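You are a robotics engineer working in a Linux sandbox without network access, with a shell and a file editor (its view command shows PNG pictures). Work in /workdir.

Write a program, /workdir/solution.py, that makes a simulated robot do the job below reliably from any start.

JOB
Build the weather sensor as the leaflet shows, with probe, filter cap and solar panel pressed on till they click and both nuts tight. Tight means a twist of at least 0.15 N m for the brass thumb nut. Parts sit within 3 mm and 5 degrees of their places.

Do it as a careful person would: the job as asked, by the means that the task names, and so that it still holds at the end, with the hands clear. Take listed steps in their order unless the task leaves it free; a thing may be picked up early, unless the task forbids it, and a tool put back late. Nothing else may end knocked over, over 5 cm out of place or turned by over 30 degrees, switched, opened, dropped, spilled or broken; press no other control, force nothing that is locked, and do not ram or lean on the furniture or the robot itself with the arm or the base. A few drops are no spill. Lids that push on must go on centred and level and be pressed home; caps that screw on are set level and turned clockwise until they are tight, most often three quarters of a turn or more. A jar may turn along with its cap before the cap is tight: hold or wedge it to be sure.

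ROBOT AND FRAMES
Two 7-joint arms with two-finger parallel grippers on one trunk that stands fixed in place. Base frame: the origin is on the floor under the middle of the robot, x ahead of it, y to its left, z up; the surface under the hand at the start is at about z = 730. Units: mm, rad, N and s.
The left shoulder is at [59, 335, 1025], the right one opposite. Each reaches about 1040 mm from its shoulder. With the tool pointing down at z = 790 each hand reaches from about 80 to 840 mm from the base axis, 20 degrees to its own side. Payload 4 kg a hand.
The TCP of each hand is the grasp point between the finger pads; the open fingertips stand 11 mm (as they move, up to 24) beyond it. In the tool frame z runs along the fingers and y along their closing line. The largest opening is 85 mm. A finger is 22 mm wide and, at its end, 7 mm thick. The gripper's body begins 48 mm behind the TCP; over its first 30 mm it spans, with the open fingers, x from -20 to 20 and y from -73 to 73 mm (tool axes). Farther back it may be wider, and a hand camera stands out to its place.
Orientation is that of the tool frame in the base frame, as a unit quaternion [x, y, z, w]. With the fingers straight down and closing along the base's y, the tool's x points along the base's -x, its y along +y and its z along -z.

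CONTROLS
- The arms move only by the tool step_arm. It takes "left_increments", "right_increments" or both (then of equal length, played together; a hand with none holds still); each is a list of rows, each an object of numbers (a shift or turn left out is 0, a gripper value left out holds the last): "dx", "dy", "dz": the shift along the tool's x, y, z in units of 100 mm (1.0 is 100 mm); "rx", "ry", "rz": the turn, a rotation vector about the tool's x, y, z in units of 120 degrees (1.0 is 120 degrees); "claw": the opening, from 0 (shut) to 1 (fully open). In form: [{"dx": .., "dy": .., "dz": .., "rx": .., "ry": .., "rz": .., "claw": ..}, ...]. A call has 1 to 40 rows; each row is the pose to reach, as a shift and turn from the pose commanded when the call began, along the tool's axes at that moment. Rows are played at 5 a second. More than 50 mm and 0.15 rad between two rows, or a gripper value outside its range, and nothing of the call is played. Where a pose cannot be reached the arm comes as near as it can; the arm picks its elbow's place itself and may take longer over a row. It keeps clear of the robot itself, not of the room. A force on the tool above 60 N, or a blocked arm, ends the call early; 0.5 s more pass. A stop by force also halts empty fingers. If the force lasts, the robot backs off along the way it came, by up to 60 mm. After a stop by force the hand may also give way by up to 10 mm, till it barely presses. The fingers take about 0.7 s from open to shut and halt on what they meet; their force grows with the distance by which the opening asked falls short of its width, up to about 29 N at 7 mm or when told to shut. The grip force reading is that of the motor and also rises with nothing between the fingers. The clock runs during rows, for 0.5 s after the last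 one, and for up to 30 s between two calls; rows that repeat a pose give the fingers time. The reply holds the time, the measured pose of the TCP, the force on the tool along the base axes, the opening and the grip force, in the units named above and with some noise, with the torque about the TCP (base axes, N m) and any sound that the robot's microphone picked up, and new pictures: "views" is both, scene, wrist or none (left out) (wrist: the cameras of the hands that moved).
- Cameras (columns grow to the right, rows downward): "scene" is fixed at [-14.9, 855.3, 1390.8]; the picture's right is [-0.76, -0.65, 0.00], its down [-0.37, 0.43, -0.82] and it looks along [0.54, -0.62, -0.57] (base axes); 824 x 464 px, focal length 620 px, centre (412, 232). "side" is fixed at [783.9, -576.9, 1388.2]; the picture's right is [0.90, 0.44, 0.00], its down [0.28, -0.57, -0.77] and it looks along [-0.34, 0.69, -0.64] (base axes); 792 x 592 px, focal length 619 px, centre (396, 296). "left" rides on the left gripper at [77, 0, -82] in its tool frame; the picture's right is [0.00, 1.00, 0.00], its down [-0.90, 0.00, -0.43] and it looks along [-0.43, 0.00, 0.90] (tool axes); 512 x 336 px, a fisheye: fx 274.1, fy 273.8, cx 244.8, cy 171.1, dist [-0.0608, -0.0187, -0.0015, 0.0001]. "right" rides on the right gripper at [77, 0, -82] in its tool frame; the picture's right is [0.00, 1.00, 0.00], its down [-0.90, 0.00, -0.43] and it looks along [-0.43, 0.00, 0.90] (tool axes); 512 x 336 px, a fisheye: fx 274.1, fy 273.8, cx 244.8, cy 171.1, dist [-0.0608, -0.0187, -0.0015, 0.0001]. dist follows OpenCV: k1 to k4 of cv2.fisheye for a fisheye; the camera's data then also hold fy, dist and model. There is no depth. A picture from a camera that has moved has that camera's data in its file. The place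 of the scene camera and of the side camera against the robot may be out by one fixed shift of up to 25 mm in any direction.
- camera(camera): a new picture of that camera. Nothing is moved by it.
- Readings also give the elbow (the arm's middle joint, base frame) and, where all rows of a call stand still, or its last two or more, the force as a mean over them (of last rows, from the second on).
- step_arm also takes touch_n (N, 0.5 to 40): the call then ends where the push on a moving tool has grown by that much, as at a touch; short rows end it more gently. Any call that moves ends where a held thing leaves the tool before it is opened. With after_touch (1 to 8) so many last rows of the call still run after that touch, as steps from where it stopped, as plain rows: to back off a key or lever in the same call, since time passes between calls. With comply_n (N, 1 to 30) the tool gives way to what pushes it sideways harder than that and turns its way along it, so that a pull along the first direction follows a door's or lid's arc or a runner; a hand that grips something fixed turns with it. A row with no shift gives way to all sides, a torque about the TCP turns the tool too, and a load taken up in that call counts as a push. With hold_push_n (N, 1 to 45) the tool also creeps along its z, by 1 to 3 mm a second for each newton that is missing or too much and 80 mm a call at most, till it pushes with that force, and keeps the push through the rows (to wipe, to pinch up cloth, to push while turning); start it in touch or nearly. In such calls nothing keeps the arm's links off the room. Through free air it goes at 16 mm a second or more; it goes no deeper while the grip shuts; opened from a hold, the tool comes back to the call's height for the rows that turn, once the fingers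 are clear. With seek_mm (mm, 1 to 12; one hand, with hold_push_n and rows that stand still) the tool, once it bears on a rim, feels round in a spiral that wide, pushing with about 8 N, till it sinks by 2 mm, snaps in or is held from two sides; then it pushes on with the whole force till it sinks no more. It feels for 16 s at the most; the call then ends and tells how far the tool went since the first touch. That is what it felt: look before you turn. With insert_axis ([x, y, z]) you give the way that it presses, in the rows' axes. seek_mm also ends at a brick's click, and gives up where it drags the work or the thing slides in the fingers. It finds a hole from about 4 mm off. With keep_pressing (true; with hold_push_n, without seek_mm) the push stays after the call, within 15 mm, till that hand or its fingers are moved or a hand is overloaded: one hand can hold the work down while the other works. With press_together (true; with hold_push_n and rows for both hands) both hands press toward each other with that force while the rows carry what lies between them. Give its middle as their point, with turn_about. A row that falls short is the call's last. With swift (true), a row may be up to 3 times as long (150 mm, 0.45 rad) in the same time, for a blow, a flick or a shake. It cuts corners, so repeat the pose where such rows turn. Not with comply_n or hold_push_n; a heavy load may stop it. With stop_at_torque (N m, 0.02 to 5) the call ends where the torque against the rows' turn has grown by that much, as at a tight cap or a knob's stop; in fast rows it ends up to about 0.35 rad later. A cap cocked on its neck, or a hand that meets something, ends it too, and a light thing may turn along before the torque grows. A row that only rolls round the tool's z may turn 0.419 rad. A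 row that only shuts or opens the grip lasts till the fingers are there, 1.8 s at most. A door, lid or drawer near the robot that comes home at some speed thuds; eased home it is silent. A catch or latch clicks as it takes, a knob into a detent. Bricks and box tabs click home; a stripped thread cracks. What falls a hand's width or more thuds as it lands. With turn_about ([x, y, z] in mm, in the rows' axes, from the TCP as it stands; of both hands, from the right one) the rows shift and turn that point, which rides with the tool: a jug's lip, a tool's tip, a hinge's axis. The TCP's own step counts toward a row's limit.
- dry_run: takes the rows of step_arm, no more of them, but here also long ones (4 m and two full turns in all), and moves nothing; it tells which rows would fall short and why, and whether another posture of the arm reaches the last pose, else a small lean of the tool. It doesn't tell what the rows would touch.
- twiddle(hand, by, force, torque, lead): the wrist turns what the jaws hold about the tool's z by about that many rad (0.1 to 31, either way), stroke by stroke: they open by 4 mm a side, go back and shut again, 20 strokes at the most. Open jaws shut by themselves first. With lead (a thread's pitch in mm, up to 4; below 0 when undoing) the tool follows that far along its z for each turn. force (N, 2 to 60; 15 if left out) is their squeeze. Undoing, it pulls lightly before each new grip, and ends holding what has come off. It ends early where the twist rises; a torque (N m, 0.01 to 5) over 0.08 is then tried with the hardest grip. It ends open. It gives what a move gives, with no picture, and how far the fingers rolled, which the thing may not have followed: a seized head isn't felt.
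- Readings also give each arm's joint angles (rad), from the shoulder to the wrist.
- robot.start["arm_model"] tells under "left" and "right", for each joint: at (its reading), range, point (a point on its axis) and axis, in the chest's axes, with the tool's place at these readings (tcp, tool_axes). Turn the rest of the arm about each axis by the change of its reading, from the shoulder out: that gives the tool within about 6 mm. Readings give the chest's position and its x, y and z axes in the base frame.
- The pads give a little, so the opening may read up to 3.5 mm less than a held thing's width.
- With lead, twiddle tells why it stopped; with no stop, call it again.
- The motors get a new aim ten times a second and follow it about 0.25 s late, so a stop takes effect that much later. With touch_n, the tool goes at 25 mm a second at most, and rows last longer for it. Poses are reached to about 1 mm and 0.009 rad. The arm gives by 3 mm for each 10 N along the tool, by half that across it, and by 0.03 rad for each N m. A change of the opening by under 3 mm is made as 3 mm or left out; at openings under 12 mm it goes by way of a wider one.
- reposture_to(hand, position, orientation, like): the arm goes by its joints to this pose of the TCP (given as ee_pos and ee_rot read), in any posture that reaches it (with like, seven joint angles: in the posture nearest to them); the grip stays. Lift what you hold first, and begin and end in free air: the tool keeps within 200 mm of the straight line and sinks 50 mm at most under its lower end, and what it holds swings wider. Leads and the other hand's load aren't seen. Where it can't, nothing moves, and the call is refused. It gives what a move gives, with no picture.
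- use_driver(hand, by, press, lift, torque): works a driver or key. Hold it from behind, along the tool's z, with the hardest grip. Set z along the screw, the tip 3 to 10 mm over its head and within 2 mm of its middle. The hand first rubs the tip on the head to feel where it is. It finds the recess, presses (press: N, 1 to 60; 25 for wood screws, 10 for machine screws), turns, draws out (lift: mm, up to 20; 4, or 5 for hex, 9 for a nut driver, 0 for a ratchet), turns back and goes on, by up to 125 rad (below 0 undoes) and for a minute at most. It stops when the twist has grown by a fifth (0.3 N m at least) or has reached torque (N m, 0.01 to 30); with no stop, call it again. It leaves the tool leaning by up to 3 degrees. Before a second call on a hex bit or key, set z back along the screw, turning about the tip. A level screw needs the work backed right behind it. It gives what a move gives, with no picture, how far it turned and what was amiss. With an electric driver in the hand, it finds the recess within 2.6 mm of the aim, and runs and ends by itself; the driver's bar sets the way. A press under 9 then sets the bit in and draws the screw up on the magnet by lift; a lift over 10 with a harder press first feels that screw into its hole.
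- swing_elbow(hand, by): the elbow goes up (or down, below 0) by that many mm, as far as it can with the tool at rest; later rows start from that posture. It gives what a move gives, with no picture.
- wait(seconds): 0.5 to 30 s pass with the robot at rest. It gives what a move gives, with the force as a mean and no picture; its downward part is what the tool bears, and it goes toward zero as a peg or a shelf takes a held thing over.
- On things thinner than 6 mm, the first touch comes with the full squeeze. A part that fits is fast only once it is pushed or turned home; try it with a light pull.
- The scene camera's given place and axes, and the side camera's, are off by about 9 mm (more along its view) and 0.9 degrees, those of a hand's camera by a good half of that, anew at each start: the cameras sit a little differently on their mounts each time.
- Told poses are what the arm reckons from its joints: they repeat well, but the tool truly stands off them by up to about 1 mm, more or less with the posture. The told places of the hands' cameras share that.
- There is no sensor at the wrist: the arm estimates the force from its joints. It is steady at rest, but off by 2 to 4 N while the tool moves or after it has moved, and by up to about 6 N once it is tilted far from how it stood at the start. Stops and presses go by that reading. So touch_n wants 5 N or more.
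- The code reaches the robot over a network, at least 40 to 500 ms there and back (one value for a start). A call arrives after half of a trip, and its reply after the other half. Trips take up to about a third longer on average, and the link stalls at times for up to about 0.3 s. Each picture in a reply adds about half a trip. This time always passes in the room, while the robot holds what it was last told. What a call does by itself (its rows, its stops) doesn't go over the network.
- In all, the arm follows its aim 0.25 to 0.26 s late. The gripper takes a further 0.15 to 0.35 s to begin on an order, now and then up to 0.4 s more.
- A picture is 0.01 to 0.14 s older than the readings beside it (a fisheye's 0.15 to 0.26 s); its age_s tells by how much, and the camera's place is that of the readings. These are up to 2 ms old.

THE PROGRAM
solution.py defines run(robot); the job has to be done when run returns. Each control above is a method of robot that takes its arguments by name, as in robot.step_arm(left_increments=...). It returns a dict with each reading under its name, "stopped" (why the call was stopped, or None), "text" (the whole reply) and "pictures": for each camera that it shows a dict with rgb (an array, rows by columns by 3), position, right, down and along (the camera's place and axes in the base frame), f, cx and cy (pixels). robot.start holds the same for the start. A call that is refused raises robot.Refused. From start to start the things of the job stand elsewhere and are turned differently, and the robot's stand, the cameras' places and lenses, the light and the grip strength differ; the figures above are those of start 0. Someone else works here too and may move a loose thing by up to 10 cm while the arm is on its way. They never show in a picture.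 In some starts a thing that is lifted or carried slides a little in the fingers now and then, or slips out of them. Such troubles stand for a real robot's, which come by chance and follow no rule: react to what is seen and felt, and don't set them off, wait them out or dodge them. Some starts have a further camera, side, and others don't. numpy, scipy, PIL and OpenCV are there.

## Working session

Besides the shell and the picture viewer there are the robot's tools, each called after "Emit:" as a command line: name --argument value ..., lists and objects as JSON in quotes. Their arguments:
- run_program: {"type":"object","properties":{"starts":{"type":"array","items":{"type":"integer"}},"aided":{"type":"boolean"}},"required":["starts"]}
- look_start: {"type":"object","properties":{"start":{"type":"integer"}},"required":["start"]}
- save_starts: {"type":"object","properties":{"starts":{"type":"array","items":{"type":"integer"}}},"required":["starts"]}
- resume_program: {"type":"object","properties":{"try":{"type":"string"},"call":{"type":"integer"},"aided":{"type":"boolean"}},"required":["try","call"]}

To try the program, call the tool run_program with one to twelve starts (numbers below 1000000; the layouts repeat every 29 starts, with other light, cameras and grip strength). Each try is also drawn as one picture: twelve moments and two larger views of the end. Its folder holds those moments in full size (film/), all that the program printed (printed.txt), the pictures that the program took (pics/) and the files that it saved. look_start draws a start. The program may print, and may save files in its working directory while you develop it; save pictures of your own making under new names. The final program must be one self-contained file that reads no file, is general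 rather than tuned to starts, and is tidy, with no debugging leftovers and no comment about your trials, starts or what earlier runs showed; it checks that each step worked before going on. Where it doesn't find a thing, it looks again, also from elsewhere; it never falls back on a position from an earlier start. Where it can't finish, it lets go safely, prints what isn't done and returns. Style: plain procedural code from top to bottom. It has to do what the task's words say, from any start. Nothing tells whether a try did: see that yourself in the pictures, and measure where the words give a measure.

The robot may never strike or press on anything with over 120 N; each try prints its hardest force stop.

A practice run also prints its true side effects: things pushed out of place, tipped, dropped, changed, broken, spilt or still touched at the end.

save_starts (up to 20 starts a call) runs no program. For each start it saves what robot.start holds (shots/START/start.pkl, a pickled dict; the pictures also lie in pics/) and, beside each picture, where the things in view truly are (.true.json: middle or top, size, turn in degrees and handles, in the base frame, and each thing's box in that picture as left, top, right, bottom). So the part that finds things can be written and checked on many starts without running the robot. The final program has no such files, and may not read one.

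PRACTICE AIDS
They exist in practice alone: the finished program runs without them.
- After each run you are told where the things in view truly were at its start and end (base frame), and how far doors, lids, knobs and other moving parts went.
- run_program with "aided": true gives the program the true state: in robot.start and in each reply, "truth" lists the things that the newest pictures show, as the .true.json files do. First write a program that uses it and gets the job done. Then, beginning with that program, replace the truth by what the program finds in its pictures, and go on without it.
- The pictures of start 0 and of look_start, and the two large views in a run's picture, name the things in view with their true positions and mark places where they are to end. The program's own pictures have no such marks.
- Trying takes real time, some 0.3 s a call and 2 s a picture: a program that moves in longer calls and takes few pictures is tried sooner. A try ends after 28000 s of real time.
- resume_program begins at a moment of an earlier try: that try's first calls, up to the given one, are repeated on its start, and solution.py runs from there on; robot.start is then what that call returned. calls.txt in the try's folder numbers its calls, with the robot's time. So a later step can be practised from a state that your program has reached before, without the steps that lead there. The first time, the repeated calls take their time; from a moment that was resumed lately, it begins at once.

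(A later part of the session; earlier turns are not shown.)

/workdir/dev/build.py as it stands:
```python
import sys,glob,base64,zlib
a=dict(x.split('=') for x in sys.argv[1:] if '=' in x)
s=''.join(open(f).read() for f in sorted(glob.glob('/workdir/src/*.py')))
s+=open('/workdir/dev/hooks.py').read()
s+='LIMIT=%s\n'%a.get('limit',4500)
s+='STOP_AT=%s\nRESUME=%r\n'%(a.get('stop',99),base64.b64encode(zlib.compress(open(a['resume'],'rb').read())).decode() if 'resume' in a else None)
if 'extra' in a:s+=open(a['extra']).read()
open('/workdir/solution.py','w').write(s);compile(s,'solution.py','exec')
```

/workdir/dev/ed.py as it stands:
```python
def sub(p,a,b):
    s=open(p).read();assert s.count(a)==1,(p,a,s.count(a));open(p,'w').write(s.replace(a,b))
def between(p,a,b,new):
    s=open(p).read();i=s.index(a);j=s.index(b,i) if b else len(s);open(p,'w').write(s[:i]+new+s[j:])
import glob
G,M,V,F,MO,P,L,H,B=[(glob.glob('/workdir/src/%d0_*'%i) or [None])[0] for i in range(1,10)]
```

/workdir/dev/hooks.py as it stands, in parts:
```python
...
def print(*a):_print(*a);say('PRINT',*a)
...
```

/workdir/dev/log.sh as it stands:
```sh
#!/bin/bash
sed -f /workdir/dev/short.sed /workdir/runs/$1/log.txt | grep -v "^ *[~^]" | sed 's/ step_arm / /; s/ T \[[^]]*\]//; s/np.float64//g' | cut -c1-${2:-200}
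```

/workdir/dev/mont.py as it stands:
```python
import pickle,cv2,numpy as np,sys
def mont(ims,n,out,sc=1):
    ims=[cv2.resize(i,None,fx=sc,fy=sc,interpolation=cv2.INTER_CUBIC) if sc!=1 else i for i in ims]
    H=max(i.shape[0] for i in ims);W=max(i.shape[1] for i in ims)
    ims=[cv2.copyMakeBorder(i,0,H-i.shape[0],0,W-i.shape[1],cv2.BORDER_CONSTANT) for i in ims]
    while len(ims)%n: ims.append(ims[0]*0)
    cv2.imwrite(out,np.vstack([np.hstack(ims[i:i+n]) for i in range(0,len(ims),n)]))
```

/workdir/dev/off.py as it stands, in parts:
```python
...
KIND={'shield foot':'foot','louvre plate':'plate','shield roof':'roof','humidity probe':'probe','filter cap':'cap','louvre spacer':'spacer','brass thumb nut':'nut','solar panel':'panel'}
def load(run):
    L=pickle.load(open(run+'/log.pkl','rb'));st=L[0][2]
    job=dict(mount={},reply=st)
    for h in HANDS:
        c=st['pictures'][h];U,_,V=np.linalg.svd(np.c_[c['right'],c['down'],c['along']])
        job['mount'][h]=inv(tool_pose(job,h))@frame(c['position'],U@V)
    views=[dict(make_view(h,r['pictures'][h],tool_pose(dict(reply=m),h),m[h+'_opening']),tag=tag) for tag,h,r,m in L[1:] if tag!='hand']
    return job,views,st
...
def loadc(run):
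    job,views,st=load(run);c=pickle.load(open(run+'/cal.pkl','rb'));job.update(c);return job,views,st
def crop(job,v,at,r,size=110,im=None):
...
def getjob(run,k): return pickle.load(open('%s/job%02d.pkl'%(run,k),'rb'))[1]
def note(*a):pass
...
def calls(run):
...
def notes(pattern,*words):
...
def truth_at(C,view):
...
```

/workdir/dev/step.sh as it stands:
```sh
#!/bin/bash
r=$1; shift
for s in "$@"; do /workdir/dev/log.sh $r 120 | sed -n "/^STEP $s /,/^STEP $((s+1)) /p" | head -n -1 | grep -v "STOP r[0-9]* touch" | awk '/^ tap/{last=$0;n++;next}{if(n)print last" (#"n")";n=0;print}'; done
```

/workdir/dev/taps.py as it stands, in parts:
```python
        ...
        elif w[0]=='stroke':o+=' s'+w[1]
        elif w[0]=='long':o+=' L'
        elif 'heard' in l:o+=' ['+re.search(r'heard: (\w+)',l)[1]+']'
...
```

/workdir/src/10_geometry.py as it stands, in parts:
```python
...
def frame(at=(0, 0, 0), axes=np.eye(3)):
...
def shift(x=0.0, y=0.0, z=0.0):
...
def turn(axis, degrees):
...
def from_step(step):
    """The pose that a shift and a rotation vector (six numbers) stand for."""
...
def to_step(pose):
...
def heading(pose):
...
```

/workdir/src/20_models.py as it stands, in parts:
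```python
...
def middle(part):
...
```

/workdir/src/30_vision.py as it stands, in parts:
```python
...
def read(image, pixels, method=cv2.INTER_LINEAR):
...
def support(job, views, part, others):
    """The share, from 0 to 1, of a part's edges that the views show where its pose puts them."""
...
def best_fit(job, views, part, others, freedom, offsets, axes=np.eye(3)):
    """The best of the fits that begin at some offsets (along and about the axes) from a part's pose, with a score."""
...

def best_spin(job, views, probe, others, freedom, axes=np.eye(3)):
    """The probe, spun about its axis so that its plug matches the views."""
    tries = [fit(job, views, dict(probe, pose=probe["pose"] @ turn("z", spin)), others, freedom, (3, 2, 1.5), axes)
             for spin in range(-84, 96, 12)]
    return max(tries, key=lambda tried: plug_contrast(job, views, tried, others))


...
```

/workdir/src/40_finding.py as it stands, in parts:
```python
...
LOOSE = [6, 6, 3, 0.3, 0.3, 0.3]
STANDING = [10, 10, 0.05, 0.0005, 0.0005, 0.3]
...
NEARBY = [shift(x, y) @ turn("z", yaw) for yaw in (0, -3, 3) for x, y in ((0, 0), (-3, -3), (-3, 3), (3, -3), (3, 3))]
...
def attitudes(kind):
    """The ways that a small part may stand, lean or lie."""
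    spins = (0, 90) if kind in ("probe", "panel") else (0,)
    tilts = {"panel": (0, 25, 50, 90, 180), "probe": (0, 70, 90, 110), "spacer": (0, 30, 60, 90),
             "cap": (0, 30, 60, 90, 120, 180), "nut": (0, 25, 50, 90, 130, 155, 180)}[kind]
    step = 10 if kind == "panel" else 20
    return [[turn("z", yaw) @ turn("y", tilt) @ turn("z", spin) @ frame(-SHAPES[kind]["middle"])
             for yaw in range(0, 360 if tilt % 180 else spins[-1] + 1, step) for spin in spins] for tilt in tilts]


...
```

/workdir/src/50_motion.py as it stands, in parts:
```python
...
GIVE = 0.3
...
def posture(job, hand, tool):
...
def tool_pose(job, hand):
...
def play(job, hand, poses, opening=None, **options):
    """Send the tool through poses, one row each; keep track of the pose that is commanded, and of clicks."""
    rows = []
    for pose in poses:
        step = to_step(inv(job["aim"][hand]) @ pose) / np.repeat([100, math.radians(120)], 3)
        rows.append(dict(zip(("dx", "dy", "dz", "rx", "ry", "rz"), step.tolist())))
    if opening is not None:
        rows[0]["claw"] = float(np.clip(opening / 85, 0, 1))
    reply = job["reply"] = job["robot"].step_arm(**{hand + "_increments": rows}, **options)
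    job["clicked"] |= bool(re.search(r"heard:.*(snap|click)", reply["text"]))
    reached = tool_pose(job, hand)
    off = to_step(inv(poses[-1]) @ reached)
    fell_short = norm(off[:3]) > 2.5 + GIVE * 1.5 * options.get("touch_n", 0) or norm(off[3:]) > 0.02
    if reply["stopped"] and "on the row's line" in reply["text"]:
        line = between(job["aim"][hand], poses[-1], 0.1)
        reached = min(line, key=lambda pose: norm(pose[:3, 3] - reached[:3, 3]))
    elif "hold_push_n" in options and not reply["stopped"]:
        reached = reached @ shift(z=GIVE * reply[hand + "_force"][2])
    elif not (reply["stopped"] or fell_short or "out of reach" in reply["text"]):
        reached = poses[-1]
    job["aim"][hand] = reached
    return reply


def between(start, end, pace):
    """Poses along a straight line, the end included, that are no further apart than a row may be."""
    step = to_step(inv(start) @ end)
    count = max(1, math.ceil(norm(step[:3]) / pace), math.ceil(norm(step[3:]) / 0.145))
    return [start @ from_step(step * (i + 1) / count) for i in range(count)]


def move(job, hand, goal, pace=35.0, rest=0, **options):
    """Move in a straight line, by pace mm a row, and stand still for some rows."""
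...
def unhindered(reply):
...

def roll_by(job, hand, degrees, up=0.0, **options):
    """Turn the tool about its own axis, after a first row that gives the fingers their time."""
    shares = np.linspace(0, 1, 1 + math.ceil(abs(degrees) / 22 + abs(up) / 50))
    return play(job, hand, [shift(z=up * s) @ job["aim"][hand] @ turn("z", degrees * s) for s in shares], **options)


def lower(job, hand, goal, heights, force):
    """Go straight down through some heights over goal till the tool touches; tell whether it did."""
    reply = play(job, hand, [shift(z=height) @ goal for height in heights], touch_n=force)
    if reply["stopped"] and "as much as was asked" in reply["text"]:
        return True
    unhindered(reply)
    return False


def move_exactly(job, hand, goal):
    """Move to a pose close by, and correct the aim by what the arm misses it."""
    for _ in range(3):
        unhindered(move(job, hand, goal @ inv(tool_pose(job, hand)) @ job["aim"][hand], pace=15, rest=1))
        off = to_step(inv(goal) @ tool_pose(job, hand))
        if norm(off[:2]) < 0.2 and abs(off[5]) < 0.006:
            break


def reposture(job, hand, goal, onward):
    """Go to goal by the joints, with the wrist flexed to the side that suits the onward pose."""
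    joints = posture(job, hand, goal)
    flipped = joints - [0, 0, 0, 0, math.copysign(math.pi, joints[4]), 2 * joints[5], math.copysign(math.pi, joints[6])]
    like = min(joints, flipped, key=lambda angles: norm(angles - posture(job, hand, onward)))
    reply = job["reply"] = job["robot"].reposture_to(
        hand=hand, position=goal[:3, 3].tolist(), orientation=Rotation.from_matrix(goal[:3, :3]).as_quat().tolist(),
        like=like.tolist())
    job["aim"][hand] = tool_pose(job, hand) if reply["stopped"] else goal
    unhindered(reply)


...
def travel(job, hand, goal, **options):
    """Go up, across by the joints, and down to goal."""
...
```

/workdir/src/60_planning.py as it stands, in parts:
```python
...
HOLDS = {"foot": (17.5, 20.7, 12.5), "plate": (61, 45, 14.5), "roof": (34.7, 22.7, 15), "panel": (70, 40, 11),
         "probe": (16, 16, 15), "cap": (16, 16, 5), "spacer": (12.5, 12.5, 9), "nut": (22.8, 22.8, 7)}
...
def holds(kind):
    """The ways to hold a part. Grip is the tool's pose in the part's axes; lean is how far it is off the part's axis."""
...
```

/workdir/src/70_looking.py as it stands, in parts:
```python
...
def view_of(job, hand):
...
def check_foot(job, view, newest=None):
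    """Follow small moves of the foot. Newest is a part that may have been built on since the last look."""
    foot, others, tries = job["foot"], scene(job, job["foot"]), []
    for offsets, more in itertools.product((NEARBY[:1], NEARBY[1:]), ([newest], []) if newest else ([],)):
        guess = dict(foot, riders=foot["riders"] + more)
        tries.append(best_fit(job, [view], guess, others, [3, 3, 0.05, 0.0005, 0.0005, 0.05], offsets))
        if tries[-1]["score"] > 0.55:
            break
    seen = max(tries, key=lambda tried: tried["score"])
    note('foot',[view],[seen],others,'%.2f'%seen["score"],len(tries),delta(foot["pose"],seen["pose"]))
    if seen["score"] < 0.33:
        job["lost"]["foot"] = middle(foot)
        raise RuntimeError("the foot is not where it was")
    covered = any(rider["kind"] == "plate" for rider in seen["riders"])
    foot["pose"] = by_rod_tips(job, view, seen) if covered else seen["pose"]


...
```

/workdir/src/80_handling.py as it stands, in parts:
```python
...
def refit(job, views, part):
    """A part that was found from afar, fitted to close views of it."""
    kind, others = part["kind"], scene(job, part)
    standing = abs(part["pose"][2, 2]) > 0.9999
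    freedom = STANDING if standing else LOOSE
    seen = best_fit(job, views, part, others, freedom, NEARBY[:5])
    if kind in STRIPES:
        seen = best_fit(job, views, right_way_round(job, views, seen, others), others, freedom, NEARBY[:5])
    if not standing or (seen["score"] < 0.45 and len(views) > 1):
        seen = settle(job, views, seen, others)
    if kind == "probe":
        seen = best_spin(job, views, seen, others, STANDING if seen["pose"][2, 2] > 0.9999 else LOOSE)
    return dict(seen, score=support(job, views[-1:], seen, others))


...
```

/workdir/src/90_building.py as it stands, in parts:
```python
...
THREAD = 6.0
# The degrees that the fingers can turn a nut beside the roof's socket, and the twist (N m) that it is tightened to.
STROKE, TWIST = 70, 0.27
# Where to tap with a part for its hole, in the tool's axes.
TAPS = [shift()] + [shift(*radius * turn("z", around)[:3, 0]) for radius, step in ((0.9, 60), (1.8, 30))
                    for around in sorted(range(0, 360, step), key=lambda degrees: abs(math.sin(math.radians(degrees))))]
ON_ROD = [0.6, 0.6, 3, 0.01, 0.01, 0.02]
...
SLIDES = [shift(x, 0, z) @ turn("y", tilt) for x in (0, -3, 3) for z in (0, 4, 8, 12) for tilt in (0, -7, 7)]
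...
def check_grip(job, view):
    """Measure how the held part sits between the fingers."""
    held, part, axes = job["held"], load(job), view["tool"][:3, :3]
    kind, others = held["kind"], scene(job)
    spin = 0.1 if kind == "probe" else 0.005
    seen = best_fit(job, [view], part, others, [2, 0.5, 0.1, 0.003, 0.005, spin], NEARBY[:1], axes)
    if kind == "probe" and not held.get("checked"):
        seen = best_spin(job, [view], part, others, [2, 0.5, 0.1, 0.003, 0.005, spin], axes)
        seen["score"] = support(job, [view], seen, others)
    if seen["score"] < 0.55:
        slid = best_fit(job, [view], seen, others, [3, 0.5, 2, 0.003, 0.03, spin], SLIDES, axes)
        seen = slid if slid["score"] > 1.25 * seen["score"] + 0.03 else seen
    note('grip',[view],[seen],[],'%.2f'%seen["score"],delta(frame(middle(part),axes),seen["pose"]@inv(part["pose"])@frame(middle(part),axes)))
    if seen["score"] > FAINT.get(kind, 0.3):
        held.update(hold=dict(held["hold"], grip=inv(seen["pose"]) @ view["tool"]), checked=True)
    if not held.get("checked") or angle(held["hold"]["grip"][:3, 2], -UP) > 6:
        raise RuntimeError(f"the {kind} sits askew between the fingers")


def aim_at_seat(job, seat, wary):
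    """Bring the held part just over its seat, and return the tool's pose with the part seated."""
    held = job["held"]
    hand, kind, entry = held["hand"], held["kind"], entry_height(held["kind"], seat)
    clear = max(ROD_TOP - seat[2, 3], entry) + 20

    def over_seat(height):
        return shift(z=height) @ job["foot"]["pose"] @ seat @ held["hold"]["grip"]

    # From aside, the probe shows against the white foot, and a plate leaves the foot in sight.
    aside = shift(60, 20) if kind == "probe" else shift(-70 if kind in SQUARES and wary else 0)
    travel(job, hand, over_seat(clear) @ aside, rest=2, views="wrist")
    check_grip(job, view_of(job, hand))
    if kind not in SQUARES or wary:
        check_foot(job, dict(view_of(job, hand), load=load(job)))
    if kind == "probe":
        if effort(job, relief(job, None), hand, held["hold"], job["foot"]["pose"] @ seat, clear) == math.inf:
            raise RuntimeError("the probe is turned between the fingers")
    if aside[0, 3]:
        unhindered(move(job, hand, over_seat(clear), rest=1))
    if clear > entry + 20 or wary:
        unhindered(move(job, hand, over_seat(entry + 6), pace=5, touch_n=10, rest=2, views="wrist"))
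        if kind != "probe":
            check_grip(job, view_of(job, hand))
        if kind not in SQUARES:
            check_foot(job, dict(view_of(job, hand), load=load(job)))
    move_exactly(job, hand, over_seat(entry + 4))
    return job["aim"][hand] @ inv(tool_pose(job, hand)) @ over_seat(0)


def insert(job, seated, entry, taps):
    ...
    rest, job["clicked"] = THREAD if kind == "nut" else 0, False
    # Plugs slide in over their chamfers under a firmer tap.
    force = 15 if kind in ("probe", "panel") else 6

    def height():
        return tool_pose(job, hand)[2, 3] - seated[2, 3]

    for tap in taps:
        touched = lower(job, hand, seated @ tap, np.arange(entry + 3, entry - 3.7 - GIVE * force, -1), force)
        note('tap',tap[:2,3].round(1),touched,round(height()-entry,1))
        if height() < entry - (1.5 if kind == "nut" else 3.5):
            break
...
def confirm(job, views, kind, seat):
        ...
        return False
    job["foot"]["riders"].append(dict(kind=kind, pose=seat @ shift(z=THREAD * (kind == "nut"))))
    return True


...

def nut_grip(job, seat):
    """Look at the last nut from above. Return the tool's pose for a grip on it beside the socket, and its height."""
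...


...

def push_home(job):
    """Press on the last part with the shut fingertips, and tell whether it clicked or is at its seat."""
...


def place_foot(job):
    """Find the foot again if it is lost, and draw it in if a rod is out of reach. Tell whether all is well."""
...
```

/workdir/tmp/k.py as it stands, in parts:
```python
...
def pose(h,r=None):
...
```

View /workdir/tmp/a.png

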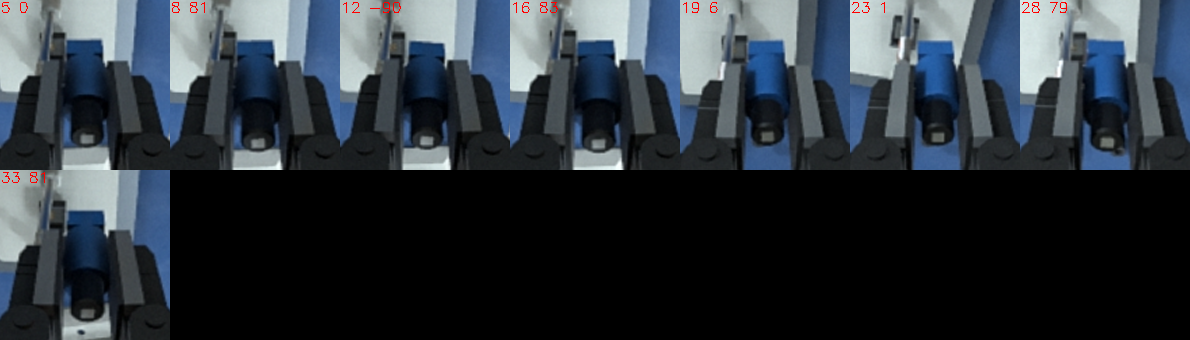

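```bash
cd /workdir && python - <<'E'
exec(open('dev/ed.py').read())
sub(MO,'''        line = between(job["aim"][hand], poses[-1], 0.1)
        reached = min(line, key=lambda pose: norm(pose[:3, 3] - reached[:3, 3]))
''','''        in_first_row = "row 1 " in reply["stopped"] or np.allclose(poses[0], poses[-1])
        start, end = (job["aim"][hand], poses[0]) if in_first_row else (poses[0], poses[-1])
        line = to_step(inv(start) @ end)
        reached = start @ from_step(line * ((inv(start) @ reached)[:3, 3] @ line[:3]) / (line[:3] @ line[:3] + 1e-6))
''')
between(MO,'def move_exactly','def reposture','')
sub(B,'''    move_exactly(job, hand, over_seat(entry + 4))
    return job["aim"][hand] @ inv(tool_pose(job, hand)) @ over_seat(0)
''','''    unhindered(move(job, hand, over_seat(entry + 4), pace=8))
    return over_seat(0)
''')
between(B,'''    spin = 0.1 if kind == "probe"''','''    note('grip\'''','''    spin = 0.1 if kind == "probe" else 0.005
    seen = best_fit(job, [view], part, others, [0.02, 0.5, 1, 0.003, 0.005, spin], NEARBY[:1], axes)
    if seen["score"] < 0.55:
        slid = best_fit(job, [view], part, others, [3, 0.5, 2, 0.003, 0.03, spin], SLIDES, axes)
        seen = slid if slid["score"] > 1.25 * seen["score"] + 0.03 else seen
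    if kind == "probe" and not held.get("checked"):
        seen = best_spin(job, [view], seen, others, [0.02, 0.02, 0.02, 0.001, 0.001, spin], axes)
        seen["score"] = support(job, [view], seen, others)
''')
sub(B,'''    force = 15 if kind in ("probe", "panel") else 6
''','''    force = 11 if kind in ("probe", "panel") else 6
''')
sub(B,"np.arange(entry + 3, entry - 3.7 - GIVE * force, -1)","np.arange(entry + 3, entry - 4.8 - GIVE * force, -1)")
E
cat > tmp/t41.py <<'E'
exec(open('/workdir/dev/off.py').read())
from collections import defaultdict
last=None;S=defaultdict(list)
for run,n,d in notes('01[89]*','grip'):
    if run!=last:C=calls('runs/'+run);last=run;J=getjob('runs/'+run,0);print('\n',run,end=' ')
    p=d['parts'][0];v=d['views'][-1];k,t=truth_at(C,v);t=[x for x in t if KIND.get(x['name'])==p['kind'] and norm(x['centre']-middle(p))<4]
    prev=pickle.load(open('runs/%s/n%03d.pkl'%(run,n-1),'rb'))
    if not t or prev['text'][0]!='inspect':continue
    ax=v['tool'][:3,:3];c=np.array([float(x) for x in d['text'][2].split()])/[1,1,1,57.3,57.3,57.3]
    Fm=frame(middle(p)-ax@c[:3],ax);pre=Fm@inv(from_step(c))@inv(Fm)@p['pose']
    for extra in (0,90) if p['kind']=='probe' else (0,):
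        job=dict(J,loose=[],held=dict(kind=p['kind'],hand='left',hold=dict(grip=inv(pre@turn('z',extra))@v['tool'])),reply=C[k][2])
        try:check_grip(job,v)
        except RuntimeError as e:print('ERR',end=' ')
        q=exec_load=dict(kind=p['kind'],pose=v['tool']@inv(job['held']['hold']['grip']))
        if not extra:S[p['kind']].append((t[0]['centre']-middle(q))@ax)
        if p['kind']=='probe':print('%+.0f'%((t[0]['yaw']-heading(q['pose'])+90)%180-90),end='/' if not extra else ' ')
print()
for k,e in S.items():print(k,len(e),np.mean(e,0).round(1),np.std(e,0).round(1),np.abs(e).max(0).round(1))
E
sed -i 's/^def load(run)/def load_run(run)/; s/job,views,st=load(run)/job,views,st=load_run(run)/' dev/off.py; python tmp/t41.py
```

```text
 018_start58 +0/+78 -1/-0 -2/-1 -1/-2 -3/-4 +0/-1 -2/-3 -2/-2 +0/+78 
 018_start69 -1/+2 -2/-0 +1/+2 -1/-1 -3/-3 -4/-3 -2/+90 -1/-0 +1/+1 
 018_start78 +2/+80 -1/-2 -1/-1 -2/-2 -0/-0 -1/-1 +1/+1 -3/-2 +1/+1 
 018_start86 +0/+1 +1/-88 +3/+4 -1/+1 
 019_start103 -1/+1 +1/+2 
 019_start113 -1/-3 
 019_start87 -1/-2 
 019_start89 -1/-1 -0/+80 
 019_start95 -2/-2 
 019_start97 -0/-0 
probe 39 [ 0.1 -0.5  0. ] [0.5 0.3 0.5] [1.2 1.2 1. ]
cap 16 [ 0.5 -0.3 -0.1] [0.5 0.3 0.4] [1.4 0.9 0.9]
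plate 20 [ 0.1 -0.3  0.5] [0.3 0.4 0.4] [0.8 1.  1.3]
spacer 41 [ 0.1 -0.5  0.1] [0.4 0.4 0.4] [1.1 1.3 1. ]
roof 6 [-0.1 -0.2  0.3] [0.4 0.3 0.4] [0.6 0.5 1. ]
nut 12 [ 0.2 -0.3  0.3] [0.6 0.4 0.4] [1.5 1.  0.9]
panel 5 [ 0.4 -0.5 -0.4] [0.5 0.3 0.3] [1.  1.  0.8]
```

```bash
cd /workdir && sed -i "s/middle(p))<4\]/middle(p))<14]/; s/'01\[89\]\*'/sys.argv[1]/" tmp/t41.py && python tmp/t41.py 018_start86; dev/step.sh 019_start95 12 13 | grep -v "^ down\|PLAN\|tips\|STOP\|inspect\|grasp\|grip"| cut -c1-100
```

```text
 018_start86 +0/+1 -1/-1 +1/-88 +78/+83 +3/+4 -1/+1 -1/+78 +3/+78 
probe 8 [ 0.2 -0.8  0.2] [0.7 0.4 0.5] [1.2 1.2 1. ]
STEP 12 nut call 317 t 651.0 real 988
 foot 0.48 2 -0.2 0.3 0 0 0 0.1 n75
 tap [0. 0.] False -4.9 (#1)
 foot 0.50 4 -0.3 0.1 0 0 0 -0.2 n76
 on seat 0.81 0.1 -1.0 7.5 0.7 -0.1 0 n77
 foot 0.50 2 -0.2 0.2 0 0 0 -0.1 n78
 nut 0.82 [-0.9 -0.1 7.6] n79
 long [1.3, 1.5, 0.3] 22.1 [ 0.4 0.7 -0.3] 723.3
 long [-0.7, -0.5, -1.1] 22.1 [-0. 0.2 -1. ] 734.8
 long [-1.0, -0.2, 0.4] 22.1 [ 0.1 -0. -0.6] 746.7
 long [-0.3, -3.8, -1.3] 22.1 [-0.4 -0.3 -0.1] 758.8
 long [-0.7, -4.0, -0.4] 22.1 [-0. -0.3 0.5] 769.7
 long [-2.3, -5.3, -0.7] 22.1 [-0.7 -3. 1. ] 780.7
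 foot 0.32 2 -0.7 -0.4 0.1 0 0 0.7 n80
PRINT Trying again: the foot is not where it was.
 foot again 0.54 -5.4 -0.4 0 0 -0.1 0.7 n81
 foot 0.56 1 -0.2 -0.2 0 0 0 0 n82
 foot 0.52 2 0.1 -0.1 0.1 0 0 -0.3 n83
 nut 0.72 [-1.3 0.1 3.4] n84
 stroke 24 [ 0.2 -0. 0.1] [0.4, -0.2, 0.8] -0.09 838.3
 stroke 70 [-0.7 -0.4 -0.4] [-4.6, -1.3, 9.6] -0.33 844.1
 stroke 70 [-0.6 -0.8 -1.4] [0.9, -1.4, -0.2] -0.16 850.9
 stroke 70 [ 0. 0.2 -0.5] [-1.5, 3.0, 9.9] -0.4 858.2
 stroke 70 [-0.5 -0.4 -1.5] [-2.1, 0.2, 8.9] 0.01 865.2
 stroke 70 [-0.5 -0.7 -1.4] [-2.7, 0.6, 11.2] 0.08 872.2
 stroke 35 [ 0. -0.6 -1.4] [0.8, 0.3, 0.6] -0.27 878.5
 stroke 69 [-0.1 -0.3 -1.3] [-0.3, -1.2, -0.3] -0.31 884.6
 stroke 2 [ 0.2 -0.2 -0.8] [1.2, -0.9, -0.2] -0.29 889.4
 stroke 70 [-1.1 -1.6 -1.6] [-3.8, -2.2, 10.5] -0.26 895.7
 foot 0.46 2 -2.2 -1.2 0 0 0 -1.3 n85
 nut 0.74 [-0.2 0.5 2.2] n86
STEP 13 nut call 399 t 903.8 real 2116
 foot 0.57 1 0.6 0.7 0 0 0 0.6 n89
 tap [0. 0.] False -5.2 (#1)
 foot 0.58 2 0.1 -0.5 -0.1 0 0 0.1 n90
 on seat 0.76 0 -0.4 7.8 0.4 -0.1 0 n91
 foot 0.60 1 0.5 0.2 0.1 0 0 0 n92
 nut 0.77 [-0.5 0.1 7.8] n93
 long [0.4, 0.8, 0.0] 22.1 [ 0.9 0.8 -0.1] 968.9
 long [-0.7, 2.5, -0.2] 22.1 [ 0. 0.9 -0.6] 979.7
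 long [-1.2, 2.2, -0.6] 22.1 [-0.7 1.1 -1.1] 991.2
 long [-1.2, 3.3, -0.4] 22.1 [ 0. 2.2 -0.9] 1002.2
 long [-0.9, 3.9, -0.6] 22.1 [ 2.2 3.3 -0.5] 1013.5
 long [1.6, 6.4, 2.9] 22.1 [ 0.6 5.7 -1.1] 1025.6
 foot 0.28 2 0.3 0.7 0 0 0 0.1 n94
PRINT Trying again: the foot is not where it was.
 foot again 0.52 4.7 0.2 -0.1 0 0 0.1 n95
 foot 0.53 2 -0.4 0 0 0 0 0 n96
 foot 0.57 1 0.6 0 0 0 0 0 n97
 nut 0.70 [-0.4 0.5 3.3] n98
 stroke 70 [-0.9 -0.2 -0.8] [-3.2, 1.9, 9.4] -0.27 1080.8
 stroke 70 [-0.9 -0. -1.3] [1.2, 0.0, 1.1] -0.19 1088.6
 stroke 70 [-0.3 0.6 -0.4] [-1.8, 2.4, 7.8] -0.01 1095.0
 stroke 70 [-1.1 -0.2 -1.5] [-1.3, 0.5, 12.6] -0.12 1101.8
 stroke 23 [-0. -0. -1.2] [0.3, -0.4, 0.3] -0.27 1107.3
 stroke 70 [-0.8 0.9 -0.5] [-5.0, 0.9, 11.2] -0.17 1112.7
 stroke 70 [-0.9 0.6 -1.3] [-2.8, 2.6, 9.7] -0.18 1120.6
 stroke 21 [-0.1 -0. -1.4] [0.2, -0.1, -0.3] -0.18 1126.8
 stroke 69 [-1.5 0.4 -0.3] [-4.5, 1.2, 9.8] -0.16 1132.6
 stroke 70 [-1.8 -0. -1.5] [-5.7, 0.1, 10.8] -0.11 1139.5
 stroke 70 [-1.8 -0. -1.5] [-4.3, -0.5, 12.4] -0.38 1148.2
 stroke 56 [-1.1 0.7 -1.9] [0.9, -0.7, 1.1] -0.28 1156.7
 stroke 14 [ 0.1 -0.2 -1.8] [0.5, -0.4, 0.9] -0.29 1162.0
 stroke 15 [ 0.5 -1.4 -1.8] [-1.8, -1.4, 0.2] -0.29 1166.1
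 stroke 11 [ 1. -1.9 -1.8] [0.7, 1.2, 0.3] -0.3 1170.3
 foot 0.59 1 0.8 0.5 0 0 0 0.4 n99
 nut 0.68 [-0.4 0.4 1.4] n100
```

```bash
cd /workdir && cat > dev/rolls.py <<'E'
exec(open('/workdir/dev/off.py').read())
C=calls('runs/'+sys.argv[1]);a,b=int(sys.argv[2]),int(sys.argv[3]);h='left'
for n in range(a,b+1):
    name,k,r=C[n];T=tool_pose(dict(reply=r),h);rows=k.get(h+'_increments',[{}])
    x=[l for l in r['text'].split('\n') if l.strip() and not l.startswith(('left_','right_','chest','time'))]
    print(n,len(rows),r['time'],'cmd %.1f %.1f %.1f'%tuple(100*rows[-1].get(x,0) for x in('dx','dy','dz')),'%.0f'%(120*rows[-1].get('rz',0)),T[:3,3],(T[:2,2]*57).round(1),'%.0f'%heading(T),np.round(r[h+'_joint angles'],2)[[2,6]],np.round(r[h+'_force']),r[h+'_opening'],' '.join(x)[:int(sys.argv[4])])
E
python dev/rolls.py 019_start95 420 435 130
```

```text
420 1 960.5 cmd 0.0 0.0 33.9 -0 [564.3 112.2 881.1] [0.1 0.1] 125 [ 0.05 -2.57] [-1. -1. -0.] 31.9 left joints allow a turn about the tool's z of: [6.283, -1.047]
421 3 961.7 cmd 0.0 0.0 15.0 -0 [564.9 112.1 865. ] [0.1 0.1] 125 [ 0.05 -2.56] [0. 1. 1.] 31.9 left joints allow a turn about the tool's z of: [6.283, -1.047]
422 1 963.1 cmd 0.0 0.0 0.0 -0 [564.6 111.  866.5] [0.1 0.1] 126 [ 0.05 -2.57] [ 0. -0.  1.] 28.1 left joints allow a turn about the tool's z of: [6.283, -1.047]
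423 15 968.9 cmd 0.0 0.0 0.0 -62 [565.7 112.7 866. ] [ 0.1 -0.1] -172 [-1.38  1.87] [0. 1. 0.] 22.1 left joints allow a turn about the tool's z of: [1.222, -6.283]
424 15 974.3 cmd 0.0 0.0 0.0 62 [564.7 111.1 866.9] [ 0.3 -0. ] 125 [ 1.24 -1.92] [0. 0. 0.] 28.1 left joints allow a turn about the tool's z of: [6.283, -1.222]
425 15 979.7 cmd 0.0 0.0 0.0 -62 [564.8 112.8 865.5] [0.3 0.1] -173 [-1.22  1.93] [-1.  2. -0.] 22.1 left joints allow a turn about the tool's z of: [1.222, -6.283]
426 15 985.8 cmd 0.0 0.0 0.0 62 [563.9 111.2 865.2] [-0.2  0.1] 126 [ 1.18 -1.96] [-0. -2. -2.] 28.3 left joints allow a turn about the tool's z of: [6.283, -1.222]
427 15 991.2 cmd 0.0 0.0 0.0 -62 [564.1 113.  865. ] [-0.   0.1] -173 [-1.18  1.94] [-1.  2. -1.] 22.1 left joints allow a turn about the tool's z of: [1.222, -6.283]
428 15 996.7 cmd 0.0 0.0 0.0 62 [565.  111.8 865.5] [0.1 0.1] 126 [ 1.03 -2.03] [-1.  1.  1.] 28.1 left joints allow a turn about the tool's z of: [6.283, -1.222]
429 15 1002.2 cmd 0.0 0.0 0.0 -62 [564.8 114.1 865.2] [0.2 0.1] -173 [-1.27  1.91] [-1.  3. -0.] 22.1 left joints allow a turn about the tool's z of: [1.222, -6.283]
430 15 1008.1 cmd 0.0 0.0 0.0 62 [564.7 112.  866.1] [0.  0.3] 126 [ 1.21 -1.94] [-1.  2.  1.] 28.1 left joints allow a turn about the tool's z of: [6.283, -1.222]
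431 15 1013.5 cmd 0.0 0.0 0.0 -62 [567.  115.2 865.6] [0.3 0.1] -173 [-1.08  2.  ] [-1.  4. -1.] 22.1 left joints allow a turn about the tool's z of: [1.222, -6.283]
432 15 1020.0 cmd -0.0 0.0 -0.0 62 [564.5 114.4 866.3] [ 0.1 -0.1] 126 [ 1.26 -1.91] [-3.  4.  1.] 28.1 left joints allow a turn about the tool's z of: [6.283, -1.222]
433 15 1025.6 cmd -0.0 0.0 0.0 -62 [565.4 117.6 865. ] [0.1 0.5] -172 [-1.1   1.97] [2. 6. 3.] 22.1 left joints allow a turn about the tool's z of: [1.222, -6.283]
434 1 1027.7 cmd 0.0 -0.0 0.0 0 [565.3 117.8 864.8] [-0.   0.5] -171 [-1.1   1.97] [ 0. -1.  0.] 28.3 left joints allow a turn about the tool's z of: [1.222, -6.283]
435 2 1028.8 cmd -0.1 0.4 -50.0 0 [564.2 113.1 916. ] [ 0.1 -0.3] -172 [-1.13  2.02] [-2. -1.  0.] 28.3 left joints allow a turn about the tool's z of: [1.222, -6.283]
```

```bash
cd /workdir && for f in runs/0{08,16,18,19}*/log.txt; do awk -v f=$f '/^STEP/{s=$3} /PLAN/{p=$2" "$(NF-5)" "$(NF-4)} /left the tool/&&/^ *!/{print f,p,$2,$3,$4} /^ *grip /{ if ($5>2.5||$5<-2.5||$3>1.5||$3<-1.5||$7>2||$7<-2) print f,p,$0} /is not where it was/&&!/foot/{print f,$0}' $f; done | sed 's/runs.//; s/.log.txt//' | cut -c1-110; dev/step.sh 019_start89 14 | cut -c1-130;  dev/log.sh 019_start89 | tail -8 | cut -c1-130; dev/step.sh 019_start95 7 | head -12
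```

```text
008_start17 probe left seat   grip 0.52 [-0.09  0.26 -0.    0.13  0.75 -0.18] n2
008_start17 probe left seat   grip 0.24 [ 0.28 -0.24  0.    0.22 -0.1  -0.12] n4
008_start2 probe left seat   grip 0.43 [-0.06  0.28  0.01  0.03 -0.41  1.28] n6
008_start2 probe left seat   grip 0.25 [-0.   -0.06  0.    0.21  0.1  -0.14] n8
008_start2 cap left seat   grip 0.65 [-0.61  0.27 -0.03 -0.02  0.84 -0.  ] n14
008_start2 cap left seat   grip 0.56 [-0.21 -0.06 -0.02 -0.02  0.43  0.  ] n16
008_start2 plate left seat   grip 0.67 [ 0.2   0.31 -0.09  0.04  0.11 -0.03] n21
008_start2 plate left seat   grip 0.67 [-0.03  0.02  0.    0.   -0.01 -0.03] n23
008_start2 plate left seat 113 step_arm t311.2
008_start4 probe left seat   grip 0.46 [ 0.02  0.38  0.03  0.15 -0.24 -0.24] n3
008_start4 probe left seat   grip 0.24 [ 0.17  0.03  0.   -0.07  0.46  0.01] n5
008_start4 cap left seat   grip 0.66 [-0.28  0.36 -0.   -0.    1.02  0.  ] n10
008_start4 cap left seat   grip 0.60 [-0.27 -0.16 -0.    0.04  0.7  -0.  ] n12
008_start4 plate left seat   grip 0.67 [ 0.43  0.29  0.2   0.01 -0.17  0.2 ] n17
008_start4 plate left seat   grip 0.69 [-0.    0.08  0.04  0.04 -0.    0.01] n19
008_start4 spacer left seat   grip 0.79 [-0.11  0.24 -0.   -0.03 -0.37  0.  ] n23
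008_start4 spacer left seat   grip 0.66 [ 0.09 -0.05 -0.01  0.    0.05  0.  ] n25
008_start4 spacer left seat   grip 0.75 [-0.23  0.31 -0.   -0.03 -0.29 -0.  ] n30
008_start4 spacer left seat   grip 0.73 [ 0.05  0.   -0.01 -0.03 -0.05 -0.  ] n32
008_start4 plate left seat   grip 0.69 [ 0.14  0.17 -0.21 -0.64 -0.26  0.21] n37
008_start4 plate left seat   grip 0.28 [ 0.28  0.09  0.12 -0.49  0.24 -0.  ] n39
008_start4 spacer left seat   grip 0.51 [-0.58  0.27 -0.   -0.   -0.12 -0.  ] n43
008_start4 spacer left seat   grip 0.49 [-0.01  0.   -0.01  0.    0.17  0.  ] n45
008_start4 spacer left seat   grip 0.62 [-0.32  0.24 -0.01 -0.04  0.07 -0.  ] n50
008_start4 spacer left seat   grip 0.58 [-0.   -0.02 -0.   -0.04 -0.08 -0.  ] n52
008_start4 plate left seat   grip 0.68 [-0.09  0.3   0.01  0.17 -0.31  0.22] n57
008_start4 plate left seat   grip 0.69 [ 0.01  0.04 -0.07 -0.02  0.01 -0.04] n59
008_start4 spacer left seat   grip 0.78 [-0.    0.28  0.   -0.07 -0.35  0.  ] n63
008_start4 spacer left seat   grip 0.68 [ 0.06 -0.08 -0.01 -0.03 -0.08 -0.  ] n65
008_start4 spacer left seat   grip 0.52 [-0.52  0.21 -0.01  0.01  0.02  0.  ] n70
008_start4 spacer left seat   grip 0.49 [-0.    0.08 -0.01  0.01 -0.04  0.  ] n72
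008_start4 roof left seat   grip 0.22 [ 0.57 -0.39  0.    0.11  0.5   0.2 ] n77
008_start4 roof left seat   grip 0.26 [ 0.21 -0.05  0.02  0.16 -0.2   0.09] n79
008_start4 nut left seat   grip 0.59 [-0.02  0.24 -0.01 -0.   -0.18  0.  ] n83
008_start4 nut left seat   grip 0.64 [ 0.08 -0.06 -0.03 -0.01 -0.44 -0.  ] n85
008_start4 nut left seat   grip 0.76 [ 0.59  0.24 -0.04 -0.01 -0.82  0.  ] n91
008_start4 nut left seat   grip 0.76 [ 0.2   0.02 -0.03  0.   -0.56  0.  ] n93
016_start58 probe left seat   grip 0.48 5.1 -0.3 4.8 -0.2 -0.8 12.7 n4
016_start58 probe left seat   grip 0.26 -2.4 0.4 -1.0 0 1.5 -9.9 n6
016_start58 probe left seat   grip 0.50 -1.9 -0.2 -2.7 0.1 6.0 -5.5 n8
016_start58 probe left seat   grip 0.38 2.5 -0.1 5.5 0.6 7.5 -10.1 n13
016_start58 PRINT Trying again: the probe is not where it was.
016_start61 probe left seat   grip 0.39 -3.2 0.4 0.2 0.2 -8.1 -2.0 n7
016_start61 PRINT Trying again: the spacer is not where it was.
016_start78 probe left seat   grip 0.48 4.1 -0.1 7.9 0.3 7.2 -9.2 n4
016_start78 PRINT Trying again: the probe is not where it was.
016_start78 probe left seat   grip 0.49 2.1 -0.8 4.4 0.6 8.4 -5.4 n11
016_start78 PRINT Trying again: the probe is not where it was.
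016_start86 cap left seat 108 step_arm t297.0
018_start69 probe left seat   grip 0.54 -2.3 0.7 1.7 0.2 1.4 0.8 n20
018_start69 cap left seat   grip 0.59 2.2 0.2 -2.8 0 1.4 0 n75
018_start78 PRINT Trying again: the nut is not where it was.
018_start78 PRINT Trying again: the nut is not where it was.
018_start78 PRINT Trying again: the nut is not where it was.
018_start78 PRINT Trying again: the nut is not where it was.
018_start78 PRINT Trying again: the nut is not where it was.
018_start78 PRINT Trying again: the nut is not where it was.
018_start86 probe left seat   grip 0.44 -3.7 0.6 4.8 4.9 4.8 78.9 n8
018_start86 probe left seat   grip 0.50 -1.8 0.9 2.4 -2.0 2.3 -85.1 n12
018_start86 probe left seat   grip 0.43 -5.0 0.4 5.5 5.2 5.0 80.5 n16
018_start86 probe left seat   grip 0.44 -4.0 0.8 5.3 4.4 4.9 81.2 n28
018_start86 PRINT Trying again: the probe is not where it was.
018_start86 probe left seat   grip 0.42 -4.4 0.7 5.8 5.1 5.3 80.4 n33
019_start113 plate left seat   grip 0.64 0.6 0.4 5.0 0 -0.1 0.1 n15
019_start113 plate left seat 142 reposture_to t360.6
019_start113 plate left seat   grip 0.62 0.6 0.4 5.0 -0.1 0.1 0.1 n34
019_start89 probe left seat   grip 0.50 0.8 -0.1 -0.6 0.1 -6.9 0 n8
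019_start89 cap left seat   grip 0.68 0.7 -0.1 -0.7 0 2.7 0 n19
019_start89 panel right stand 600 reposture_to t1435.5
019_start97 cap left seat   grip 0.67 0.5 0.4 -1.1 0 2.9 0 n12
STEP 14 panel call 590 t 1413.4 real 4124
 PLAN panel [ 744. -222. 752.] tilt 0 right stand lean 0 cost 1.0
 inspect panel 0.50 0 0.3 0 0 0 1.3 n108
 grasp 69.9 -0.2 0.2 0.6 0.1 -0.2 -0.1
 ! 600 reposture_to t1435.5 STOP heard: thud | stopped (right hand): the held thing left the tool F [-0.4, -0.4, 1.0] op
PRINT Trying again: a move was stopped: stopped (right hand): the held thing left the tool.
 search panel .
TIME UP
 PLAN panel [ 744. -222. 752.] tilt 0 right stand lean 0 cost 1.0
 inspect panel 0.50 0 0.3 0 0 0 1.3 n108
 grasp 69.9 -0.2 0.2 0.6 0.1 -0.2 -0.1
 ! 600 reposture_to t1435.5 STOP heard: thud | stopped (right hand): the held thing left the tool F [-0.4, -0.4, 1.0] op 50.2
PRINT Trying again: a move was stopped: stopped (right hand): the held thing left the tool.
 search panel .
TIME UP
END riders 14 t 1462.2 real 4215
STEP 7 spacer call 182 t 388.7 real 587
 PLAN spacer [507. -84. 750.] tilt 0 left seat lean 0 cost 1.5
 inspect spacer 0.68 0.2 0 0 0 0 0 n42
 grasp 0.0 -0.3 0.1 0.2 -0.1 0 -0.1
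PRINT Trying again: the fingers shut to 0 mm on the spacer.
 search spacer [(array([ 590., -106., 750.]), 0, (0.67))] . n43
 PLAN spacer [ 590. -106. 750.] tilt 0 left seat lean 0 cost 1.8
 inspect spacer 0.73 -0.4 0.4 0 0 0 0 n44
 grasp 12.7 0 0.1 0 -0.1 0 0.1
 grip 0.72 -0.7 0.3 0 0 0 0 n45
 foot 0.64 1 0.1 -0.4 0 0 0 0 n46
 tips True 0.43 0.6 1.0 0 0 0 -0.2
```

```bash
cd /workdir && python - <<'E'
exec(open('dev/ed.py').read())
sub(MO,'''    if opening is not None:
        rows[0]["claw"] = float(np.clip(opening / 85, 0, 1))
''','''    for row, width in zip(rows, opening if isinstance(opening, list) else [opening]):
        if width is not None:
            row["claw"] = float(np.clip(width / 85, 0, 1))
''')
sub(MO,'''    """Send the tool through poses, one row each; keep track of the pose that is commanded, and of clicks."""''',
'''    """Send the tool through poses, one row each, and keep track of the pose that is commanded and of clicks.

    Opening is the width of the fingers for the first row, or a list with a width or None for each row.
    """''')
between(MO,'def roll_by','def lower','')
sub(V,'''def best_spin(job, views, probe, others, freedom, axes=np.eye(3)):
    """The probe, spun about its axis so that its plug matches the views."""''','''def best_spin(job, views, probe, others, freedom, spins, axes=np.eye(3)):
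    """The probe, spun about its axis by that one of some angles with which its plug best matches the views."""''')
sub(V,"for spin in range(-84, 96, 12)]","for spin in spins]")
sub(H,'''        seen = best_spin(job, views, seen, others, STANDING if seen["pose"][2, 2] > 0.9999 else LOOSE)''',
'''        freedom = STANDING if seen["pose"][2, 2] > 0.9999 else LOOSE
        seen = best_spin(job, views, seen, others, freedom, range(-84, 96, 12))''')
sub(B,'''    if kind == "probe" and not held.get("checked"):
        seen = best_spin(job, [view], seen, others, [0.02, 0.02, 0.02, 0.001, 0.001, spin], axes)''','''    if kind == "probe":
        seen = best_spin(job, [view], seen, others, [0.02, 0.02, 0.02, 0.001, 0.001, spin], range(-18, 19, 6), axes)''')
between(B,'''    if kind == "probe":
        if effort''','''    if aside[0, 3]''','')
between(B,'def nut_grip','def push_home','''def look_at_nut(job, seat):
    """Look at the last nut from above. Return the tool's pose for a grip on it beside the socket, and its height."""
    hand, foot = job["builder"], job["foot"]
    grips = [turn("z", yaw) @ holds("nut")[0]["grip"] for yaw in (0, 180)]
    grip = min(grips, key=lambda pose: abs(posture(job, hand, foot["pose"] @ seat @ pose)[6]))
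    above = shift(z=45) @ foot["pose"] @ seat @ grip
    travel(job, hand, above, opening=AROUND_NUT + 4, rest=2, views="wrist")
    view = view_of(job, hand)
    check_foot(job, view)
    nut = dict(kind="nut", pose=foot["pose"] @ seat)
    seen = best_fit(job, [view], nut, [], ON_ROD, [shift(z=z) for z in (0, 3, 6)])
    off = (inv(nut["pose"]) @ seen["pose"])[:3, 3]
    note('nut',[view],[seen],[],'%.2f'%seen["score"],off.round(1))
    if seen["score"] < 0.3:
        raise RuntimeError("the nut is not seen on its rod")
    return nut["pose"] @ shift(*off[:2] / 2) @ grip, off[2]


def spin_nut(job, nut, centre):
    """Give a nut that still runs free five quick strokes."""
    poses = [centre @ turn("z", STROKE * sixths / 6) for sixths in (1, -1, -3, -3, -1, 1, 3, 3)]
    unhindered(play(job, job["builder"], poses * 5, opening=([None] * 3 + [0] + [None] * 3 + [AROUND_NUT]) * 5))
    nut["turns"] += 5 * STROKE / 360
    note('quick',job["reply"][job["builder"]+'_force'],(tool_pose(job,job["builder"])-centre)[:3,3].round(1),job["reply"]['time'])


def try_nut(job, nut, centre):
    """Give a nut one stroke, and keep in mind whether its twist stopped that early."""
    hand, start, end = job["builder"], centre @ turn("z", -STROKE / 2), centre @ turn("z", STROKE / 2)
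    back = [job["aim"][hand]] + between(job["aim"][hand], start, 10, 0.4) + [start]
    reply = unhindered(play(job, hand, back, opening=[AROUND_NUT] + [None] * (len(back) - 2) + [0], swift=True))
    if reply[hand + "_opening"] < HOLDS["nut"][0] - 4:
        raise RuntimeError("the fingers missed the nut")
    # The push keeps the foot from turning along.
    reply = play(job, hand, [start] + between(start, end, 10, 0.35), hold_push_n=10, stop_at_torque=TWIST)
    turned = heading(inv(start) @ tool_pose(job, hand))
    nut["turns"] += turned / 360
    nut["stops"].append(bool(reply["stopped"]) and turned < STROKE / 2)
    note('stroke','%.0f'%turned,'%.2f'%nut["turns"],(tool_pose(job,hand)-centre)[:3,3].round(1),reply[hand+'_force'],reply[hand+'_wrist_torque'][2],reply['time'])


def is_tight(nut):
    """Whether a nut stops nearly every stroke or, where the fingers slip first, has had far more turns than it needs."""
    return (nut["turns"] > THREAD and sum(nut["stops"][-5:]) >= 4) or nut["turns"] > THREAD + 4


def tighten(job, seat):
    """Look at the last nut, and tell whether it is tight and down. If not, turn it on by some strokes."""
    place_foot(job)
    hand, nut = job["builder"], job["foot"]["riders"][-1]
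    centre, height = look_at_nut(job, seat)
    if is_tight(nut):
        if height < THREAD - 1:
            return True
        nut.update(turns=THREAD, stops=[])
        raise RuntimeError("the nut is not down yet")
    unhindered(move(job, hand, shift(z=20) @ centre))
    unhindered(move(job, hand, centre, pace=5, touch_n=9))
    if nut["turns"] < THREAD - 1:
        for _ in range(3):
            spin_nut(job, nut, centre)
    else:
        for _ in range(7):
            if not is_tight(nut):
                try_nut(job, nut, centre)
        play(job, hand, [job["aim"][hand]], opening=AROUND_NUT)
    nut["pose"] = seat @ shift(z=max(0, THREAD - nut["turns"]))
    return False


''')
sub(B,'''pose=seat @ shift(z=THREAD * (kind == "nut"))))''','''pose=seat @ shift(z=THREAD * (kind == "nut")), turns=0, stops=[]))''')
sub(B,'''STROKE, TWIST = 70, 0.27
''','''STROKE, TWIST = 70, 0.27
AROUND_NUT = 27.5
''')
sub(MO,'''def between(start, end, pace):''','''def between(start, end, pace, turning=0.145):''')
sub(MO,"norm(step[3:]) / 0.145","norm(step[3:]) / turning")
between(L,'''    for offsets, more in itertools''','''    note('foot',[view]''','''    wider = [shift(x, y) for x in range(-8, 9, 4) for y in range(-8, 9, 4)]
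    for offsets, enough in ((NEARBY[:1], 0.55), (NEARBY[1:], 0.42), (wider, 0)):
        for more in ([newest], []) if newest else ([],):
            guess = dict(foot, riders=foot["riders"] + more)
            tries.append(best_fit(job, [view], guess, others, [3, 3, 0.05, 0.0005, 0.0005, 0.05], offsets))
        seen = max(tries, key=lambda tried: tried["score"])
        if seen["score"] > enough:
            break
''')
E
python dev/build.py limit=5000 && python dev/lint.py; python tmp/t41.py '01[89]*' | tail -18; sed -i "s/elif w\[0\]=='long':o+=' L'/elif w[0]=='quick':o+=' Q'/" dev/taps.py
```

```text
shadows piece shape
shadows shape middle
shadows in_sight spread
shadows effort rise
unused top set()

 018_start58 +0/+78 -1/+76 -2/+77 -1/+76 -5/+88 +0/+77 -2/+76 -2/+78 +0/+82 
 018_start69 -1/+79 -2/+75 +1/+78 -1/+77 -2/+76 -3/+75 -2/+90 -1/+76 +1/-86 
 018_start78 +2/+80 -1/+77 -1/+77 -2/+76 +0/+78 -1/+78 +2/+79 -3/+75 +2/-85 
 018_start86 +0/+79 +0/+77 +1/-88 +2/+87 +3/+81 -1/+78 -1/+79 -0/+78 
 019_start103 -0/+78 +1/+80 
 019_start113 -1/+76 
 019_start87 -1/+77 
 019_start89 -1/+76 +0/+82 
 019_start95 -2/+79 
 019_start97 +1/+79 
probe 43 [ 0.1 -0.5  0. ] [0.5 0.4 0.4] [1.2 1.2 1. ]
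cap 16 [ 0.5 -0.3 -0.1] [0.5 0.3 0.4] [1.4 0.9 0.9]
plate 20 [ 0.1 -0.3  0.5] [0.3 0.4 0.4] [0.8 1.  1.3]
spacer 41 [ 0.1 -0.5  0.1] [0.4 0.4 0.4] [1.1 1.3 1. ]
roof 6 [-0.1 -0.2  0.3] [0.4 0.3 0.4] [0.6 0.5 1. ]
nut 13 [ 0.1 -0.3 -0. ] [0.5 0.4 1.3] [1.5 1.  4.3]
panel 5 [ 0.4 -0.5 -0.4] [0.5 0.3 0.3] [1.  1.  0.8]
```

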